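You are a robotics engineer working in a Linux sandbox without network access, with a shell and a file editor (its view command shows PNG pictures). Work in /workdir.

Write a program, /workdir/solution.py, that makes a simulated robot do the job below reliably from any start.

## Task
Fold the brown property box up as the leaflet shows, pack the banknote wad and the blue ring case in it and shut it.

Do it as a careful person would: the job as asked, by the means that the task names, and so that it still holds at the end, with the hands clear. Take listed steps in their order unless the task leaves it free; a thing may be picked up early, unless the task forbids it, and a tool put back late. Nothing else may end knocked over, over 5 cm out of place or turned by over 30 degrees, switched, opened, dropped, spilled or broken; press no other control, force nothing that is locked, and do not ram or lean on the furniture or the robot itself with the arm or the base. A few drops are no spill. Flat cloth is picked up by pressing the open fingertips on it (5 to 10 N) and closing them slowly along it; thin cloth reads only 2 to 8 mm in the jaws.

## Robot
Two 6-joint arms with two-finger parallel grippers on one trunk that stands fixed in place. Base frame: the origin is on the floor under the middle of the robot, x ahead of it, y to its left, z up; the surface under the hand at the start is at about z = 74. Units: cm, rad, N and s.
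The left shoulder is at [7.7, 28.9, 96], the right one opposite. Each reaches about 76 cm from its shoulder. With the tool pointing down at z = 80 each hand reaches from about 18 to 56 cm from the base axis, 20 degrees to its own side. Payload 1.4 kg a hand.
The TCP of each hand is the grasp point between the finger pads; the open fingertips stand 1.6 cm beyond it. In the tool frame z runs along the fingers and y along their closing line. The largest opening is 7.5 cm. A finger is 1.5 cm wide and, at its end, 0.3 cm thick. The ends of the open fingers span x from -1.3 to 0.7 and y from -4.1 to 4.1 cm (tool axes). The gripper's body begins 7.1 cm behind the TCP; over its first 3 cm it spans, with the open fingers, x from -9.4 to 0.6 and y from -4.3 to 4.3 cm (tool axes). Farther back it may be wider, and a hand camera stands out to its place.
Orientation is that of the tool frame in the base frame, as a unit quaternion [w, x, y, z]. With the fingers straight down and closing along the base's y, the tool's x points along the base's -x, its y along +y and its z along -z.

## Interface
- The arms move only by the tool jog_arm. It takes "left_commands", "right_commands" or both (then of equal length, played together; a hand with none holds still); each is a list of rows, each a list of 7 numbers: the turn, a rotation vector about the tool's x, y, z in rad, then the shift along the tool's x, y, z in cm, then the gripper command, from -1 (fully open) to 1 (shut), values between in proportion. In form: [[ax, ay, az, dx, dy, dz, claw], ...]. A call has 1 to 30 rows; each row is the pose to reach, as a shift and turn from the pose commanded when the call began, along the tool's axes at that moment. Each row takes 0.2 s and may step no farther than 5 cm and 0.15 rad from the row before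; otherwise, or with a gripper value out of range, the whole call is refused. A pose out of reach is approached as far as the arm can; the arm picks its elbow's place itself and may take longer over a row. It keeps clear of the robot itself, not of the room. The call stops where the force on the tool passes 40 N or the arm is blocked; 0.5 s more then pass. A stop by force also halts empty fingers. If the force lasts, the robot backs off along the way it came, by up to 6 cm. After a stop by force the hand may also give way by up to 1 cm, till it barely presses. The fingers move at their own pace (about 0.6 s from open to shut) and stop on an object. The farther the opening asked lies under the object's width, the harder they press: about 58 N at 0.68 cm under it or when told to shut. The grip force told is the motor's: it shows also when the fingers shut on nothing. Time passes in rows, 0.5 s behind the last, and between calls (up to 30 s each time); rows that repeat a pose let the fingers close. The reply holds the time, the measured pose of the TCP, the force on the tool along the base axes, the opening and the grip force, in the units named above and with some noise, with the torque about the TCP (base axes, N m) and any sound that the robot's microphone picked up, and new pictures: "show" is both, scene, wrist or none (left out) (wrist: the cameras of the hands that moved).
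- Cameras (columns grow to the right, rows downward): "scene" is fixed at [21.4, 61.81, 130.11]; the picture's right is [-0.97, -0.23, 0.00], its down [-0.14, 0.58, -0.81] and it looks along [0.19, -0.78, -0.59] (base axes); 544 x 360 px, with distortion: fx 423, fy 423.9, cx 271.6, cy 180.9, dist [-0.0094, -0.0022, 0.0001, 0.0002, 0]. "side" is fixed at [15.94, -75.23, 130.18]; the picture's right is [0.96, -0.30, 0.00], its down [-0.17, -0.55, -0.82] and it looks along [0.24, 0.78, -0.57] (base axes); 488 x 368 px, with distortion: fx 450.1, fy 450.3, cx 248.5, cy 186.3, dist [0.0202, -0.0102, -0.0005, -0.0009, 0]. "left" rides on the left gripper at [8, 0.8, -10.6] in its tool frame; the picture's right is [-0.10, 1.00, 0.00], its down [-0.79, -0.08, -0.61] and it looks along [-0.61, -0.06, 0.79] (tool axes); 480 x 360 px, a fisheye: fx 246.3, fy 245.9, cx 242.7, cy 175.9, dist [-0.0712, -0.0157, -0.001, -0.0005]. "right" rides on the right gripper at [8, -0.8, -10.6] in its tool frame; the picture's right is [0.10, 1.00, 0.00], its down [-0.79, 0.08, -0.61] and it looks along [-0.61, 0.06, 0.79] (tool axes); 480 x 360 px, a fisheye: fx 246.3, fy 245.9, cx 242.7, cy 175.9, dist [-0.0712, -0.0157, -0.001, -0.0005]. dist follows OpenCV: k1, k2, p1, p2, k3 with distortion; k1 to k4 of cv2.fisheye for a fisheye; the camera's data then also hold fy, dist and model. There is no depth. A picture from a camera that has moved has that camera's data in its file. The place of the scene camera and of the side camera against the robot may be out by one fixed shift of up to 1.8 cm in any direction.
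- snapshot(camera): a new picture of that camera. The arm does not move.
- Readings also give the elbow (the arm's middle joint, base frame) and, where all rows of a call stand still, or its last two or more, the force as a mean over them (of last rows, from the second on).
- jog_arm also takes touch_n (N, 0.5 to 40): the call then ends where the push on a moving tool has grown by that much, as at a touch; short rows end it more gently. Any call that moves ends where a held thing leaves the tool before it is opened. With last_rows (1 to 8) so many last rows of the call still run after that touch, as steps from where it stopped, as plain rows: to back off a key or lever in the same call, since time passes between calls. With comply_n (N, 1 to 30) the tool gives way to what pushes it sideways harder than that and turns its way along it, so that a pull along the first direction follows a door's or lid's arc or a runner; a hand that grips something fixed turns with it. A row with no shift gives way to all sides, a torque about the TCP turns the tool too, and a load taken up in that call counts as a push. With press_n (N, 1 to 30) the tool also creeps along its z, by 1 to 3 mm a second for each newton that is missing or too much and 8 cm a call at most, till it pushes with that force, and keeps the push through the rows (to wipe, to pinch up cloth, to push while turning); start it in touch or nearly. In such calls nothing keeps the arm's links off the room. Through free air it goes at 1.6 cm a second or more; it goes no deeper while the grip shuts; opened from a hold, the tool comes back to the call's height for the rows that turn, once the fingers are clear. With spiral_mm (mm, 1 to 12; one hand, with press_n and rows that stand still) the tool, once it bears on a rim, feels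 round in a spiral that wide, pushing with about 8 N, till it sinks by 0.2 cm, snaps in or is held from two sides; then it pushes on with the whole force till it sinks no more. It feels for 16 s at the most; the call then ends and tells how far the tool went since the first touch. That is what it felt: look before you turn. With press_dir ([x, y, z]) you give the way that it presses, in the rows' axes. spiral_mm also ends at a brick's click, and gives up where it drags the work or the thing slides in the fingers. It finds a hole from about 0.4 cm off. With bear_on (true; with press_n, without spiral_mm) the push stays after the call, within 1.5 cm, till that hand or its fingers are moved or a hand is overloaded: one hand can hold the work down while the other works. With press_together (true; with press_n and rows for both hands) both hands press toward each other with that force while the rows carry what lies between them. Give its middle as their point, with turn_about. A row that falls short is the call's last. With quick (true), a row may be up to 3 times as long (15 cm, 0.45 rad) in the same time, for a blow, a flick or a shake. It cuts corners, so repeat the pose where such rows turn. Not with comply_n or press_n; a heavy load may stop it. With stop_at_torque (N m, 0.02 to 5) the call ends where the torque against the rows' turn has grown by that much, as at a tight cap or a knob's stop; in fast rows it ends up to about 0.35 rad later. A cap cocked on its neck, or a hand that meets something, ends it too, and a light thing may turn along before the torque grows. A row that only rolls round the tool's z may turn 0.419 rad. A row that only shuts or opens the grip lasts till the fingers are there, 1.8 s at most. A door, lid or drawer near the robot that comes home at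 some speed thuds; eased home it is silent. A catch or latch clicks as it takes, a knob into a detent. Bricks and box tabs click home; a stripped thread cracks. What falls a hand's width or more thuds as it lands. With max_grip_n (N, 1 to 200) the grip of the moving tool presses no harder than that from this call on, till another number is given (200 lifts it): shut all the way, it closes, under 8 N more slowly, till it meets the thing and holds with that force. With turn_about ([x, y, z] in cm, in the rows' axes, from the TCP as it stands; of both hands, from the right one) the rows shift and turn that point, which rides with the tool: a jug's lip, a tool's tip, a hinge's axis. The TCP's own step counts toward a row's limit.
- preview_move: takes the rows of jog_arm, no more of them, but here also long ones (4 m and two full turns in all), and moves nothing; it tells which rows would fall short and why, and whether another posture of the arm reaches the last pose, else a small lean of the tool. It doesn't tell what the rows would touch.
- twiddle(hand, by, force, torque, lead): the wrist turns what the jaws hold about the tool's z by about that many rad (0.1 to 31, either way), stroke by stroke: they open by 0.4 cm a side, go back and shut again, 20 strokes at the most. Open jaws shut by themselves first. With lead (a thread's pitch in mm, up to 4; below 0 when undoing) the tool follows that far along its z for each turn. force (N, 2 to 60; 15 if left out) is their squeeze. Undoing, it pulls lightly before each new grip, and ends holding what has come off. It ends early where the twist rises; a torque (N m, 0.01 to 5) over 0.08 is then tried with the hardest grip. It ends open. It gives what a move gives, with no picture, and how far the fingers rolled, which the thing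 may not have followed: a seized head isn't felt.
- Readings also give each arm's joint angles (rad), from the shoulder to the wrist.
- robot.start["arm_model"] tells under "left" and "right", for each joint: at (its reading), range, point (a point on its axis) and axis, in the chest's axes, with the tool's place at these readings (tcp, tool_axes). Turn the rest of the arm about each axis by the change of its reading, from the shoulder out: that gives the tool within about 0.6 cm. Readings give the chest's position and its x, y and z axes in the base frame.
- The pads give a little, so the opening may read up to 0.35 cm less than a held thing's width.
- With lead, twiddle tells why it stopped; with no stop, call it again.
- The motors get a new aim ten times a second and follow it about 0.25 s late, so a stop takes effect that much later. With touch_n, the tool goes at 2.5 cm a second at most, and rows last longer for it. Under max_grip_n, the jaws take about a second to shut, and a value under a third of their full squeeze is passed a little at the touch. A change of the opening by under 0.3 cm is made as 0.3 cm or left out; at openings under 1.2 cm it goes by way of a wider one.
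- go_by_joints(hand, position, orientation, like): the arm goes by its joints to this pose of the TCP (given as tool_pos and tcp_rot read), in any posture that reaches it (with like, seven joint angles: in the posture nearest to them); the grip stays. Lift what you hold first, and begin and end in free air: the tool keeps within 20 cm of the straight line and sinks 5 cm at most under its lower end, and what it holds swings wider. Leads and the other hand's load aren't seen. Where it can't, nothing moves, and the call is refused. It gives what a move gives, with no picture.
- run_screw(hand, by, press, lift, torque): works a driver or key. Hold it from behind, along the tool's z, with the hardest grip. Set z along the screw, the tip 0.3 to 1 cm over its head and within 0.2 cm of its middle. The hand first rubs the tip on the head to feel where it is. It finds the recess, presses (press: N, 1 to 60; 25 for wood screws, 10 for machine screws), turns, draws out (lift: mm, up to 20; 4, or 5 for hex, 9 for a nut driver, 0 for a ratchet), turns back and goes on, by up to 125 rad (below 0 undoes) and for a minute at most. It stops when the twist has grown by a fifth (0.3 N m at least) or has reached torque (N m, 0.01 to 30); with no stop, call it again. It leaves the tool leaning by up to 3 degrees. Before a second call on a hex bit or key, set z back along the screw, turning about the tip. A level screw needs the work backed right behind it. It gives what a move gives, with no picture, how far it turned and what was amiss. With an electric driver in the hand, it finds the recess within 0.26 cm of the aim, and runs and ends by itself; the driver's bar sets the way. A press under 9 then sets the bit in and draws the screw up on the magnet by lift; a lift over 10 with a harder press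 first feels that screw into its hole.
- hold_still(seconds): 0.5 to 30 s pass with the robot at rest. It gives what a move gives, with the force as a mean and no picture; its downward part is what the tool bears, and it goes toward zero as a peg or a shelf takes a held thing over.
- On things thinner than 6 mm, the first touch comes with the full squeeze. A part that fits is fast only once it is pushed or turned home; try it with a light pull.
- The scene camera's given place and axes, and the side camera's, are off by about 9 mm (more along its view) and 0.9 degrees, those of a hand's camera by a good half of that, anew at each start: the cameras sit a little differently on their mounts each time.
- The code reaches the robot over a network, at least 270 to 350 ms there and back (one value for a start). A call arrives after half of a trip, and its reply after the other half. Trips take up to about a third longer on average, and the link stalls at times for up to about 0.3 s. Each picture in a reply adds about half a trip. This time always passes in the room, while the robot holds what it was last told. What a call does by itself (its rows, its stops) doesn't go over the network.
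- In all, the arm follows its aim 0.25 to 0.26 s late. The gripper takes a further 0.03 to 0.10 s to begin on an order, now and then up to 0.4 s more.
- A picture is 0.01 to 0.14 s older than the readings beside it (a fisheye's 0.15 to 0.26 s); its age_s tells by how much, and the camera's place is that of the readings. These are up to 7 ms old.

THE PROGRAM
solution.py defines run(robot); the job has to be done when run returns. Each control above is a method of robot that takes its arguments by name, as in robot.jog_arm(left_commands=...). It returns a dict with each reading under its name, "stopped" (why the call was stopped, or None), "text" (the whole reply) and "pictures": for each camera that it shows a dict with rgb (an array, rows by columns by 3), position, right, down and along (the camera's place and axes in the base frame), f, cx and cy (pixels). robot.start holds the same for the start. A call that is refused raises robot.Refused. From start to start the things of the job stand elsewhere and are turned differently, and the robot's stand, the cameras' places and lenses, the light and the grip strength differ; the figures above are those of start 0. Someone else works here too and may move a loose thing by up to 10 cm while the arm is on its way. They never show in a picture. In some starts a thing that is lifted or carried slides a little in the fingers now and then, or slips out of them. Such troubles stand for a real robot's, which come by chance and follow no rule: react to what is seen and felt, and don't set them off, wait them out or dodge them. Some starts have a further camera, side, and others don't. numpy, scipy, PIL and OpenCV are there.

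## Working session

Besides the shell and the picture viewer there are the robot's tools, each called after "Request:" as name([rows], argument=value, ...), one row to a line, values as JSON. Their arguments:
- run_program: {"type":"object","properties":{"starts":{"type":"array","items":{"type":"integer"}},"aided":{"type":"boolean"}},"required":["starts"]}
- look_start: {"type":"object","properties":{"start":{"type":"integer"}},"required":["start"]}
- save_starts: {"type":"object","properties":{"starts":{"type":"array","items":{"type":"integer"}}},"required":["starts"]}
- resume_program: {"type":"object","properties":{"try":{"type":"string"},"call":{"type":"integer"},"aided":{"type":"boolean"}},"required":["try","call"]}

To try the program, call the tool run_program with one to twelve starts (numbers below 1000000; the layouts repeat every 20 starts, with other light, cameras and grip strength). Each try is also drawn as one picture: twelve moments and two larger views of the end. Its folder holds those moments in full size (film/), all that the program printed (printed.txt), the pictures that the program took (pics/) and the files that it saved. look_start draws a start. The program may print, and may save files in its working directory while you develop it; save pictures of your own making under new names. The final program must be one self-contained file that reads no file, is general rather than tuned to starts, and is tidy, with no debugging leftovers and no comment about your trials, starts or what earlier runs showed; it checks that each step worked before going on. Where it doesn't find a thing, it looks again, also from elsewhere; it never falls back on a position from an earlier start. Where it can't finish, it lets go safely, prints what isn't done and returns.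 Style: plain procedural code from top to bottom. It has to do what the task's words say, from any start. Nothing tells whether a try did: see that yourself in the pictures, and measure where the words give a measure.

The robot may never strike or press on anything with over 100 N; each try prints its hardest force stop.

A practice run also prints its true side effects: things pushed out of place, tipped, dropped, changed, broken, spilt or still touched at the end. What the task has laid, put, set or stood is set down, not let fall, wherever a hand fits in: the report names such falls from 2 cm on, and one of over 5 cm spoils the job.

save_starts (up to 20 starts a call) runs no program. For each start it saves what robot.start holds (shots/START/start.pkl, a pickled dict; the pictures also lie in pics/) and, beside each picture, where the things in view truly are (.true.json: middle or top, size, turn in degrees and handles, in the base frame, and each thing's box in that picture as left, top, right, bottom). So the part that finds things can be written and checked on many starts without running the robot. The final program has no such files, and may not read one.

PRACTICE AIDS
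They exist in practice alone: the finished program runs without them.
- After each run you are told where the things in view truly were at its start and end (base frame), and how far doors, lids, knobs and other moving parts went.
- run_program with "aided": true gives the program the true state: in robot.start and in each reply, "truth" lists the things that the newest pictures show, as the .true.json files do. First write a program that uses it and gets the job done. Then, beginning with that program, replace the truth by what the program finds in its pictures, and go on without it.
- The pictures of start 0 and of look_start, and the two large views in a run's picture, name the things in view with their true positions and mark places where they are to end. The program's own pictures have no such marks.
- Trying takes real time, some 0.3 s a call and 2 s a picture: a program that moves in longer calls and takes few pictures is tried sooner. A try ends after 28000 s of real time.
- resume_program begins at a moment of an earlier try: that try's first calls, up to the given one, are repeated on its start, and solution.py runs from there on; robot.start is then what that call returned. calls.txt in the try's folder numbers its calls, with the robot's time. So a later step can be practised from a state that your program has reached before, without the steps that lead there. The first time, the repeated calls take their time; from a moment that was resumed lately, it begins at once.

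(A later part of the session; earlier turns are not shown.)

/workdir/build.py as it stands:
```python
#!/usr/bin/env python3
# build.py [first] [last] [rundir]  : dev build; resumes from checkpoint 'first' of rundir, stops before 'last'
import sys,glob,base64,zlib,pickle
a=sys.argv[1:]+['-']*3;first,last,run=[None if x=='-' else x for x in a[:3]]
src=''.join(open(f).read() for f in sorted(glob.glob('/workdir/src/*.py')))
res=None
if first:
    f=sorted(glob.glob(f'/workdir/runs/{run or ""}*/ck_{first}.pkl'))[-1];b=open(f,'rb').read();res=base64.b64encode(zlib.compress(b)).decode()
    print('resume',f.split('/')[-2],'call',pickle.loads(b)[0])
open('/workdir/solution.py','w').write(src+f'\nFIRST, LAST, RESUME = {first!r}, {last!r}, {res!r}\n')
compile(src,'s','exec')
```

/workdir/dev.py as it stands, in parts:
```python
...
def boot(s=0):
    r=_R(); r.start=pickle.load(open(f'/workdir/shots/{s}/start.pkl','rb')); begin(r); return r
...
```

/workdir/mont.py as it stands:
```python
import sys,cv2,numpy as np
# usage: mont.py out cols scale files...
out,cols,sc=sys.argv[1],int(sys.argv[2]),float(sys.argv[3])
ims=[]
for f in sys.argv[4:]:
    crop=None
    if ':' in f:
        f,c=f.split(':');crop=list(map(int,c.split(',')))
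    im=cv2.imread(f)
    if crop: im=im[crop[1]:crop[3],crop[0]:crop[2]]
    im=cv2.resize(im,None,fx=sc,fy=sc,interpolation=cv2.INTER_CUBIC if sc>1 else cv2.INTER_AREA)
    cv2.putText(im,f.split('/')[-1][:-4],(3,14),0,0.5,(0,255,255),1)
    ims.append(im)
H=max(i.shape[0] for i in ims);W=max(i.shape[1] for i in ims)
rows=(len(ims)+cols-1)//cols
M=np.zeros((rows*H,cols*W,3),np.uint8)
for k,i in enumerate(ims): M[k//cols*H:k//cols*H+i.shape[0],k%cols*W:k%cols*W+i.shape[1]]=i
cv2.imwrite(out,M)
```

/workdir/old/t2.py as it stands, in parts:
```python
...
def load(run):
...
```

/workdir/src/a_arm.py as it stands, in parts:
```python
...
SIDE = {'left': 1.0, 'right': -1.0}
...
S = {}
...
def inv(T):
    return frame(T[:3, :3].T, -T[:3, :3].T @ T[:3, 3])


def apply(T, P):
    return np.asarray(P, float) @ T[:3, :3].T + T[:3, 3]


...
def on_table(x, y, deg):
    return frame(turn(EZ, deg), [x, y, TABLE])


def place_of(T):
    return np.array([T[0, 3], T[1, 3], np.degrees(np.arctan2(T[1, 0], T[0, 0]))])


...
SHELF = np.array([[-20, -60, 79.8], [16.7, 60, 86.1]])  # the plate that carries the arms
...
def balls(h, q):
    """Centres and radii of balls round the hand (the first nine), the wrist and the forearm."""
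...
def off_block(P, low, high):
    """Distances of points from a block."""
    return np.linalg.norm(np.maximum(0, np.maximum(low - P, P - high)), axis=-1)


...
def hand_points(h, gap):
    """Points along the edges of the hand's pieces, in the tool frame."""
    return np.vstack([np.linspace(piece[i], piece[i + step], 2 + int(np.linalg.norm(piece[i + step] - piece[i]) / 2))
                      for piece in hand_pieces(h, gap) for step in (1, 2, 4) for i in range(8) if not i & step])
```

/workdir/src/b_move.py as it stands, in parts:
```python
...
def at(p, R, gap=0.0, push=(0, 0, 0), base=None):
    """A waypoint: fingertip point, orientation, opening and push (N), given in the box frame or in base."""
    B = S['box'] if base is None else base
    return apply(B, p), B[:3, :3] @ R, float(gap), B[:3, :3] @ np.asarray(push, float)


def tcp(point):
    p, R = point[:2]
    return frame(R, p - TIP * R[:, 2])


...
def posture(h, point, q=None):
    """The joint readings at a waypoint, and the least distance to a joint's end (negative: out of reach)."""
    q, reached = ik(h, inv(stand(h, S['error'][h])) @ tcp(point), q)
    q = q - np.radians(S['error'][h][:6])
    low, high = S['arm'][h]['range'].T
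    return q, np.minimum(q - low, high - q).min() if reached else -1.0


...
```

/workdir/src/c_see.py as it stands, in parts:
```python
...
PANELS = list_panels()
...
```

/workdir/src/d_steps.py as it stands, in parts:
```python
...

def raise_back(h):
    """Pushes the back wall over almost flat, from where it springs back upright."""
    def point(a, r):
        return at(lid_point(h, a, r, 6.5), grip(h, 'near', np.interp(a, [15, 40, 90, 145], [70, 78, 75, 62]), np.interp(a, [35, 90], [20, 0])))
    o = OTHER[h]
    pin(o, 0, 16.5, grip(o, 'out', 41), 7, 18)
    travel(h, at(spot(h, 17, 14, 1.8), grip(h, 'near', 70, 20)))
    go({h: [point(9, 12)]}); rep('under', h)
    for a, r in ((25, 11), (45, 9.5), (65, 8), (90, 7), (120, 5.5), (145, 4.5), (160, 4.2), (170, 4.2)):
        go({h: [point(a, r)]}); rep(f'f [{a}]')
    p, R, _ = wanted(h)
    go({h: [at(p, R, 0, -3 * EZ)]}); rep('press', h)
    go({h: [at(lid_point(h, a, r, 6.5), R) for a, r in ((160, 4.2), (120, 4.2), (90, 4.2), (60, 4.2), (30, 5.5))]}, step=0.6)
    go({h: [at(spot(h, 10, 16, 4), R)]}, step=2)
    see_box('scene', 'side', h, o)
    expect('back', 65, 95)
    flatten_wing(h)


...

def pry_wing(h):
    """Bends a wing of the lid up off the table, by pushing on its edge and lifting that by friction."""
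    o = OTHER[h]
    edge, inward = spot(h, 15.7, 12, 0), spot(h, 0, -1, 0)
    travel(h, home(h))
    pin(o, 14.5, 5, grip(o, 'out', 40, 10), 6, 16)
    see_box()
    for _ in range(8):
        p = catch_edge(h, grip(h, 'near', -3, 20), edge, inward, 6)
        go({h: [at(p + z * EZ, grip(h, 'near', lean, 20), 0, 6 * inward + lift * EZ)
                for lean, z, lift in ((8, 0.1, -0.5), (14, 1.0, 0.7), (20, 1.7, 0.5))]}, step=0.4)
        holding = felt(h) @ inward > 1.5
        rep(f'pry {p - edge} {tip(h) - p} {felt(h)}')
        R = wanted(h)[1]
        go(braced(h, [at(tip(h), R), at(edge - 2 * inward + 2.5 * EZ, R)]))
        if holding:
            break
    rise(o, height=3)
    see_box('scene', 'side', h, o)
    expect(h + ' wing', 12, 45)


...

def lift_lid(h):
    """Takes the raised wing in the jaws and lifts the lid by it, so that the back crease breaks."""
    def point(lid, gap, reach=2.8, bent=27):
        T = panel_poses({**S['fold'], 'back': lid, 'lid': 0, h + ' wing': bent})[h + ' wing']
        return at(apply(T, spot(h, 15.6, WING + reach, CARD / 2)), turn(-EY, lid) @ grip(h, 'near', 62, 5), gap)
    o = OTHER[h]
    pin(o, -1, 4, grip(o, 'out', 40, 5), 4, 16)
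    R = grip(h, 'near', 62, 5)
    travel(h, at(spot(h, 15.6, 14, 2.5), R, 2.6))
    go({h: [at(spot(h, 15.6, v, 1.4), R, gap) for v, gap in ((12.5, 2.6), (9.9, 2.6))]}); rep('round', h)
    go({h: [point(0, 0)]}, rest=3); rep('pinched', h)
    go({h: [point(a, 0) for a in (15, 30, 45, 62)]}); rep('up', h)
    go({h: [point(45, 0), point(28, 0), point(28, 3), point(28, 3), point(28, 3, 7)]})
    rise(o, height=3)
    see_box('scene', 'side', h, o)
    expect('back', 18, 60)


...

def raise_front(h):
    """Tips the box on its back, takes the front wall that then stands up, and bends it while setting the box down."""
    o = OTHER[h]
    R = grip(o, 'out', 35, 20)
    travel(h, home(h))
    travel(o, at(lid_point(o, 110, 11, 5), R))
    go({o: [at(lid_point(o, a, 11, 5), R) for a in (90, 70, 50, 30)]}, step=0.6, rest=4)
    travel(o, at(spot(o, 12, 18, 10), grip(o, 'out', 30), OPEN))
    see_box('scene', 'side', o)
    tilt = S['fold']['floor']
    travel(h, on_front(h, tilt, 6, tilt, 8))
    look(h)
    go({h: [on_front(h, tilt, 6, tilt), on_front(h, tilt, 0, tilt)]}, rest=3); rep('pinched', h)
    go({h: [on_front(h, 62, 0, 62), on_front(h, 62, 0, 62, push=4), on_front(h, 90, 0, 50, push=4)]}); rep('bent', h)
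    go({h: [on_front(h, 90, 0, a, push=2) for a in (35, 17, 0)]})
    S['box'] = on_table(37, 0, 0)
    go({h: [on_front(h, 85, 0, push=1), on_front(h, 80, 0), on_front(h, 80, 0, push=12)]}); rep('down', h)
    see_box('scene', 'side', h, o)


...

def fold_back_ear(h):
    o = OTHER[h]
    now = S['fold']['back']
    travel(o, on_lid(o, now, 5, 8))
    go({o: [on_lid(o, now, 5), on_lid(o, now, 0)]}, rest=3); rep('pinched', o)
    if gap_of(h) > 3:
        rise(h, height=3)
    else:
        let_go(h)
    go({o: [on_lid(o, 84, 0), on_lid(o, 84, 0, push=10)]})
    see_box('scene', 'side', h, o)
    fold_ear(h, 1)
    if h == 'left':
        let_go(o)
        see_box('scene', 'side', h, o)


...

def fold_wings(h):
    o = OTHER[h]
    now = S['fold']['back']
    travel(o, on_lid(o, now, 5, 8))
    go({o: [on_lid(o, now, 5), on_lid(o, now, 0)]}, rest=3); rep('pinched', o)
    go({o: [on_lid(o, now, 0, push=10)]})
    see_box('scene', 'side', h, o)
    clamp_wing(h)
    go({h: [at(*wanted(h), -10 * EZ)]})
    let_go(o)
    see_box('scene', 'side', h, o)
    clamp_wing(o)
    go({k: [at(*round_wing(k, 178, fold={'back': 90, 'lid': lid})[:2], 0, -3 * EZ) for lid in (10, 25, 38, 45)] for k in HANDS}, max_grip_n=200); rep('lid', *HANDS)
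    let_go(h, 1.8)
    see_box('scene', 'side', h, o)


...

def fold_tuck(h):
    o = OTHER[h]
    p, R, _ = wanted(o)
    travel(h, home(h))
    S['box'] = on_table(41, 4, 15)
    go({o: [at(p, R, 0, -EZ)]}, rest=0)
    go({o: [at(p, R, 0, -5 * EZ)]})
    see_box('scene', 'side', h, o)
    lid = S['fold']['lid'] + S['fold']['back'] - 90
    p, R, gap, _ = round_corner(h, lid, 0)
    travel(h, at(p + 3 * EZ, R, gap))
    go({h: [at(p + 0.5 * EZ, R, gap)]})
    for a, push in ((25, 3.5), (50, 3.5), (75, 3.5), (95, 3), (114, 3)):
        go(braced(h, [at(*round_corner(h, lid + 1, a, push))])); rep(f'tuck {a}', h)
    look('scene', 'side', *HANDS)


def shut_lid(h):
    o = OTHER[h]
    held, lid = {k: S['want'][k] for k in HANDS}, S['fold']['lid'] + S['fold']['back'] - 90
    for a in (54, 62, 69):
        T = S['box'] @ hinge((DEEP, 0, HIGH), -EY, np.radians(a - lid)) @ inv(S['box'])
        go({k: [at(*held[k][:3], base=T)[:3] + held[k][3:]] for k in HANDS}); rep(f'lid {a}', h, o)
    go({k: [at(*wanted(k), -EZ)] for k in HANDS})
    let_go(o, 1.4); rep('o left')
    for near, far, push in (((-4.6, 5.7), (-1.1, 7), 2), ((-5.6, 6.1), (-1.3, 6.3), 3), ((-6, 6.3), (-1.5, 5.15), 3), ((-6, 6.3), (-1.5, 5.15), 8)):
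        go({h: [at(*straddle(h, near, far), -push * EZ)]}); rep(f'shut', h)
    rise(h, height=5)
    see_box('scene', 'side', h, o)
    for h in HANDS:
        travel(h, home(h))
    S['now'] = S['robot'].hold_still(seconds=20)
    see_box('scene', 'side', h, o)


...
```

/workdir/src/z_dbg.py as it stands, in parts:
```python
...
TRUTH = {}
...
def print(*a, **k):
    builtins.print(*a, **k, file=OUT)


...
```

View /workdir/m.png

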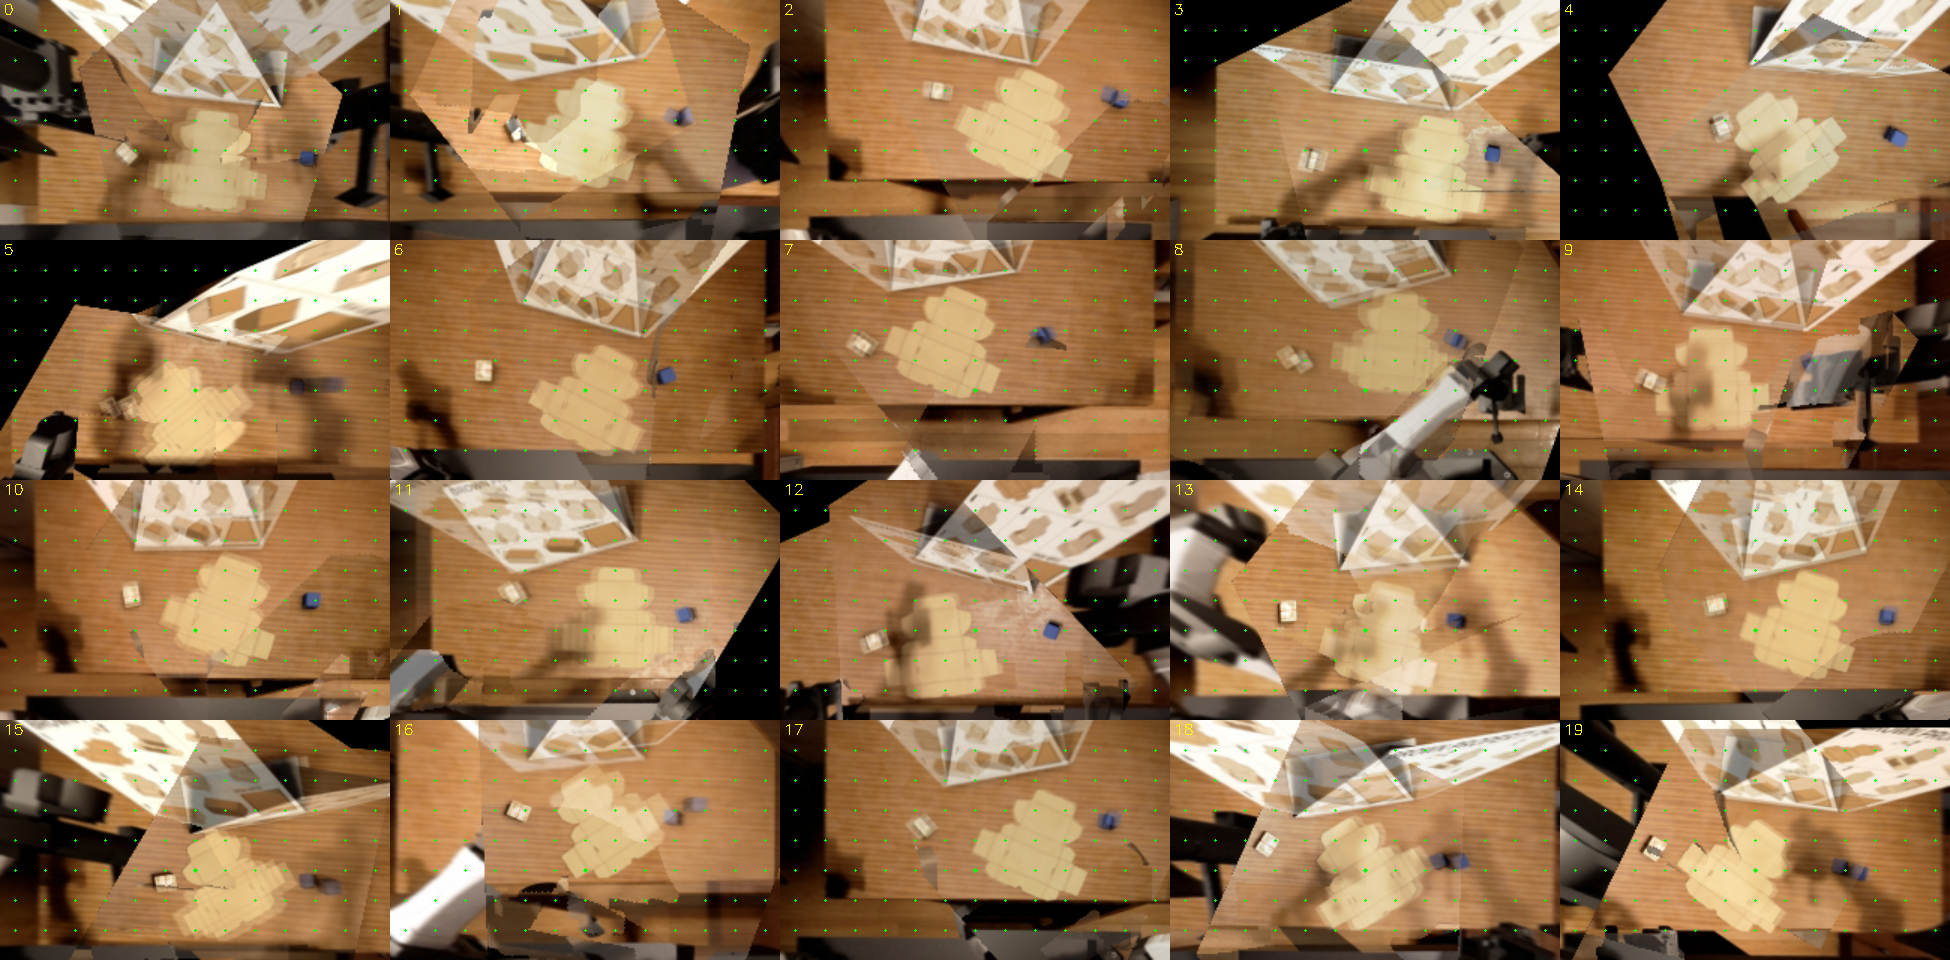

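```bash
cd /workdir
cat > dry_stubs.py <<'E'
def expect(name,lo,hi): S['fold'][name]=(lo+hi)/2 if lo!=18 else 26
def felt(h): return np.array([0,-5.*SIDE[h],0])
_go=go
REC=[]
def go(*a,**k):
    _go(*a,**k); S['heard']='click'
    f=sys._getframe(1);n=f.f_code.co_name
    while f.f_back.f_code.co_name not in('<lambda>','run'): f=f.f_back
    for h,pts in a[0].items():
        for p in pts: REC.append((f.f_code.co_name,n,h,at(*p,base=inv(S['box'])),place_of(S['box'])))
    pickle.dump(REC,open('/tmp/rec.pkl','wb'))
TRUTH.update({'banknote wad':dict(centre=[44.9,27.8],yaw=92),'blue ring case':dict(centre=[43.9,-28.7],yaw=85)})
def see_box(*a,**k):
    n=sys._getframe(1).f_code.co_name
    if n=='raise_front': S['fold'].update({'floor':87} if len(a)==3 else {'floor':0,'front':80})
    if n=='hold_front': S['fold']['front']=sys._getframe(1).f_locals.get('angle')
    if n=='fold_back_ear': S['fold']['back']=84
    if n=='seat_tab': S['fold'].update({sys._getframe(1).f_locals['h']+' '+k:90 for k in ('outer','top','inner')},back=89,front=89)
    if n=='fold_wings': S['fold'].update({'left wing':170,'lid':45 if S['want']['left'][2]==1.8 else 0})
    if n=='shut_lid': S['fold'].update({'lid':90,'tuck':90,'left wing':90,'right wing':90})
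E
./build.py back end 017 && ./dry.py | tail -3; cat > t.py <<'E'
from dev import *
boot(13)
R=pickle.load(open('/tmp/rec.pkl','rb'))
import collections
G=collections.OrderedDict()
for st,n,h,p,pl in R:
    if st=='pack' and abs(p[0][1])>22: continue
    G.setdefault(st+('2' if st=='raise_front' and pl[0]>36 else ''),[]).append((h,p))
def ev(pts,B):
    w=np.array([9.,99])
    for h,p in pts:
        q,room=posture(h,at(*p,base=B));c,r=balls(h,q)
        w=np.minimum(w,[room,(off_block(c,*SHELF)-r).min()])
    return w
xs=(27,30,33,36,39,42,45)
for st,pts in G.items():
    pts=pts[::2] if len(pts)>30 else pts
    print(st,len(pts))
    for y in (0,-6,6):
        print('  ',y,'  '.join('%5.2f/%4.1f'%tuple(ev(pts,on_table(x,y,0))) for x in xs))
im=np.full((500,800,3),255,np.uint8)
for st,pts in G.items():
    col=(0,0,255) if st in('pry_wing','lift_lid','raise_back','fold_back_ear','raise_front') else (255,0,0) if st not in ('fold_wings','fold_tuck','shut_lid','pack') else (0,200,0)
    for h,p in pts:
        P=apply(tcp(p),hand_points(h,p[2]));B=on_table(36,0,0);c,r=balls(h,posture(h,at(*p,base=B))[0]);c=apply(inv(B),c)
        for u,v,z in P[P[:,2]<3.6]: cv2.circle(im,(int(400-10*v),int(300-10*u)),1,col,-1)
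        for (u,v,z),k in zip(c,r):
            if z-k<3.6: cv2.circle(im,(int(400-10*v),int(300-10*u)),int(10*np.sqrt(k*k-max(0,z-3.6)**2)),col,1)
for p in PANELS.values(): cv2.polylines(im,[np.c_[400-10*p[3][:,1],300-10*p[3][:,0]].astype(np.int32)],True,(0,0,0))
for v in range(-40,41,10): cv2.putText(im,str(v),(390-10*v,490),0,.4,(0,0,0))
cv2.imwrite('m.png',im)
E
time python3 t.py
```

```text
resume 017_start13 call 60
('r', 'seat_tab:993') room*10,arm,slab,table,hand,box [ 8.38  4.15  5.22  0.9   3.72 -0.61]
<genexpr>:1141 < pack:1141 < <lambda>:1257 KeyError('gauge')
 dry done
pry_wing 26
   0  0.97/11.9   0.98/14.9   0.97/17.9   0.94/20.9   0.90/23.9   0.77/25.6  -1.00/26.7
   -6  0.87/11.9   0.84/14.9   0.82/17.9   0.80/20.9   0.76/23.9   0.40/25.7  -1.00/26.1
   6  0.93/11.9   1.05/14.9   1.03/17.9   1.01/20.9   0.99/23.8   0.88/24.8   0.66/25.7
lift_lid 20
   0 -0.05/ 3.5   0.07/ 5.7   0.17/ 8.3   0.27/11.0   0.36/13.8   0.45/16.6  -1.00/19.5
   -6 -0.07/ 3.5   0.04/ 5.7   0.14/ 8.3   0.24/11.0   0.33/13.8   0.42/16.6  -1.00/19.5
   6  0.16/ 4.1   0.24/ 6.5   0.33/ 8.9   0.38/11.5   0.39/14.2  -1.00/17.0  -1.00/19.8
raise_back 16
   0  0.37/ 0.9   0.36/ 3.9   0.35/ 6.9   0.32/ 9.9   0.19/12.9  -0.01/15.9  -1.00/18.9
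   -6  0.35/ 0.9   0.43/ 3.9   0.43/ 6.9   0.33/ 9.9   0.18/12.9  -1.00/15.9  -1.00/18.9
   6  0.24/ 0.9   0.24/ 3.9   0.24/ 6.9   0.24/ 9.9   0.15/12.9  -0.01/15.9  -1.00/18.9
fold_back_ear 27
   0  0.10/-1.3   0.20/-0.9   0.29/ 2.1   0.40/ 4.7   0.49/ 6.4   0.49/ 8.5   0.48/10.9
   -6 -0.02/-1.3   0.08/-0.9   0.19/ 2.1   0.31/ 4.5   0.36/ 6.2   0.31/ 8.3   0.20/10.7
   6  0.05/-1.3   0.13/-0.9   0.22/ 2.1   0.32/ 4.1   0.42/ 5.8   0.48/ 7.9   0.46/10.3
raise_front 12
   0  0.39/ 1.3   0.45/ 4.3   0.53/ 7.3   0.62/10.3   0.71/13.3   0.82/16.3   0.74/19.3
   -6  0.49/ 1.3   0.59/ 4.3   0.70/ 7.3   0.79/10.3   0.79/13.3   0.78/16.3   0.72/19.3
   6  0.23/ 1.3   0.31/ 4.3   0.39/ 7.3   0.48/10.3   0.59/13.3   0.70/16.3   0.71/19.3
raise_front2 3
   0  0.35/-0.4   0.43/ 2.6   0.52/ 5.2   0.62/ 8.1   0.72/11.0   0.84/13.9   0.96/16.9
   -6  0.56/-0.4   0.63/ 2.6   0.70/ 5.2   0.79/ 8.1   0.89/11.0   1.00/13.9   1.11/16.9
   6  0.18/-0.4   0.27/ 2.6   0.37/ 5.2   0.48/ 8.1   0.60/11.0   0.72/13.9   0.85/16.9
fold_ear 17
   0  0.11/-1.1   0.21/ 1.3   0.31/ 3.9   0.42/ 6.8   0.54/ 9.7   0.67/12.7   0.80/15.7
   -6  0.01/-1.1   0.13/ 1.3   0.25/ 3.9   0.37/ 6.8   0.49/ 9.7   0.62/12.7   0.65/15.7
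   6  0.01/-1.1   0.13/ 1.3   0.25/ 3.9   0.37/ 6.8   0.49/ 9.7   0.62/12.7   0.68/15.7
hold_front 18
   0  0.35/-0.4   0.43/ 2.6   0.52/ 5.2   0.62/ 8.1   0.72/11.0   0.84/13.9   0.96/16.9
   -6  0.18/-0.4   0.27/ 2.6   0.37/ 5.2   0.48/ 8.1   0.60/11.0   0.72/13.9   0.85/16.9
   6  0.18/-0.4   0.27/ 2.6   0.37/ 5.2   0.48/ 8.1   0.60/11.0   0.72/13.9   0.85/16.9
<lambda> 1
   0  0.44/ 1.0   0.54/ 4.0   0.64/ 7.0   0.74/10.0   0.86/13.0   0.99/16.0   1.03/19.0
   -6  0.29/ 1.0   0.40/ 4.0   0.51/ 7.0   0.63/10.0   0.75/13.0   0.88/16.0   0.93/19.0
   6  0.64/ 1.0   0.72/ 4.0   0.81/ 7.0   0.91/10.0   1.02/13.0   1.10/16.0   1.08/19.0
roll_side 19
   0  0.08/-1.3   0.19/-1.3   0.31/ 0.9   0.43/ 3.9   0.51/ 6.9   0.51/ 9.9   0.51/12.9
   -6 -0.02/-1.3   0.18/-1.3   0.30/ 0.9   0.42/ 3.9   0.43/ 6.9   0.43/ 9.9   0.43/12.9
   6 -0.11/-1.5   0.11/-1.3   0.28/ 0.9   0.43/ 3.9   0.45/ 6.9   0.45/ 9.9   0.46/12.9
seat_tab 22
   0  0.43/-1.3   0.53/-1.3   0.64/ 1.4   0.76/ 4.4   0.88/ 7.4   0.92/10.4   0.87/13.4
   -6  0.41/-1.3   0.51/-1.3   0.62/ 1.4   0.74/ 4.4   0.86/ 7.4   0.81/10.4   0.74/13.4
   6  0.41/-1.3   0.51/-1.3   0.62/ 1.4   0.74/ 4.4   0.86/ 7.4   0.81/10.4   0.74/13.4
let_go 4
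   0  0.43/ 1.0   0.52/ 4.0   0.62/ 7.0   0.73/10.0   0.85/13.0   0.97/16.0   0.99/19.0
   -6  0.58/ 1.0   0.66/ 4.0   0.75/ 7.0   0.86/10.0   0.97/13.0   1.06/16.0   1.05/19.0
   6  0.29/ 1.0   0.40/ 4.0   0.51/ 7.0   0.63/10.0   0.75/13.0   0.84/16.0   0.81/19.0
real	0m8.351s
user	0m8.459s
sys	0m0.080s
```

View /workdir/m.png

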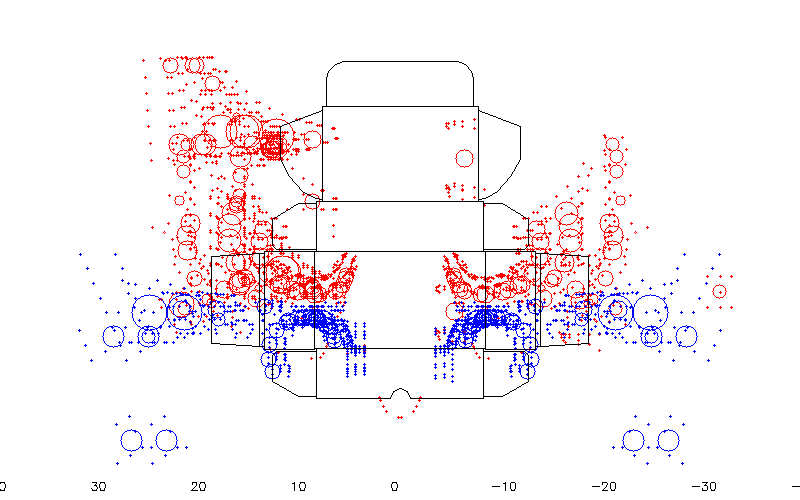

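```bash
cd /workdir
ls runs/042*/pics/*.png runs/044*/pics/*.png | grep -v 000_ | grep -E 'left|right' | wc -l; python3 mont.py m.png 6 0.66 $(ls runs/042*/pics/*.png runs/044*/pics/*.png | grep -v 000_ | grep -E 'left|right' | head -36)
```

```text
40
```

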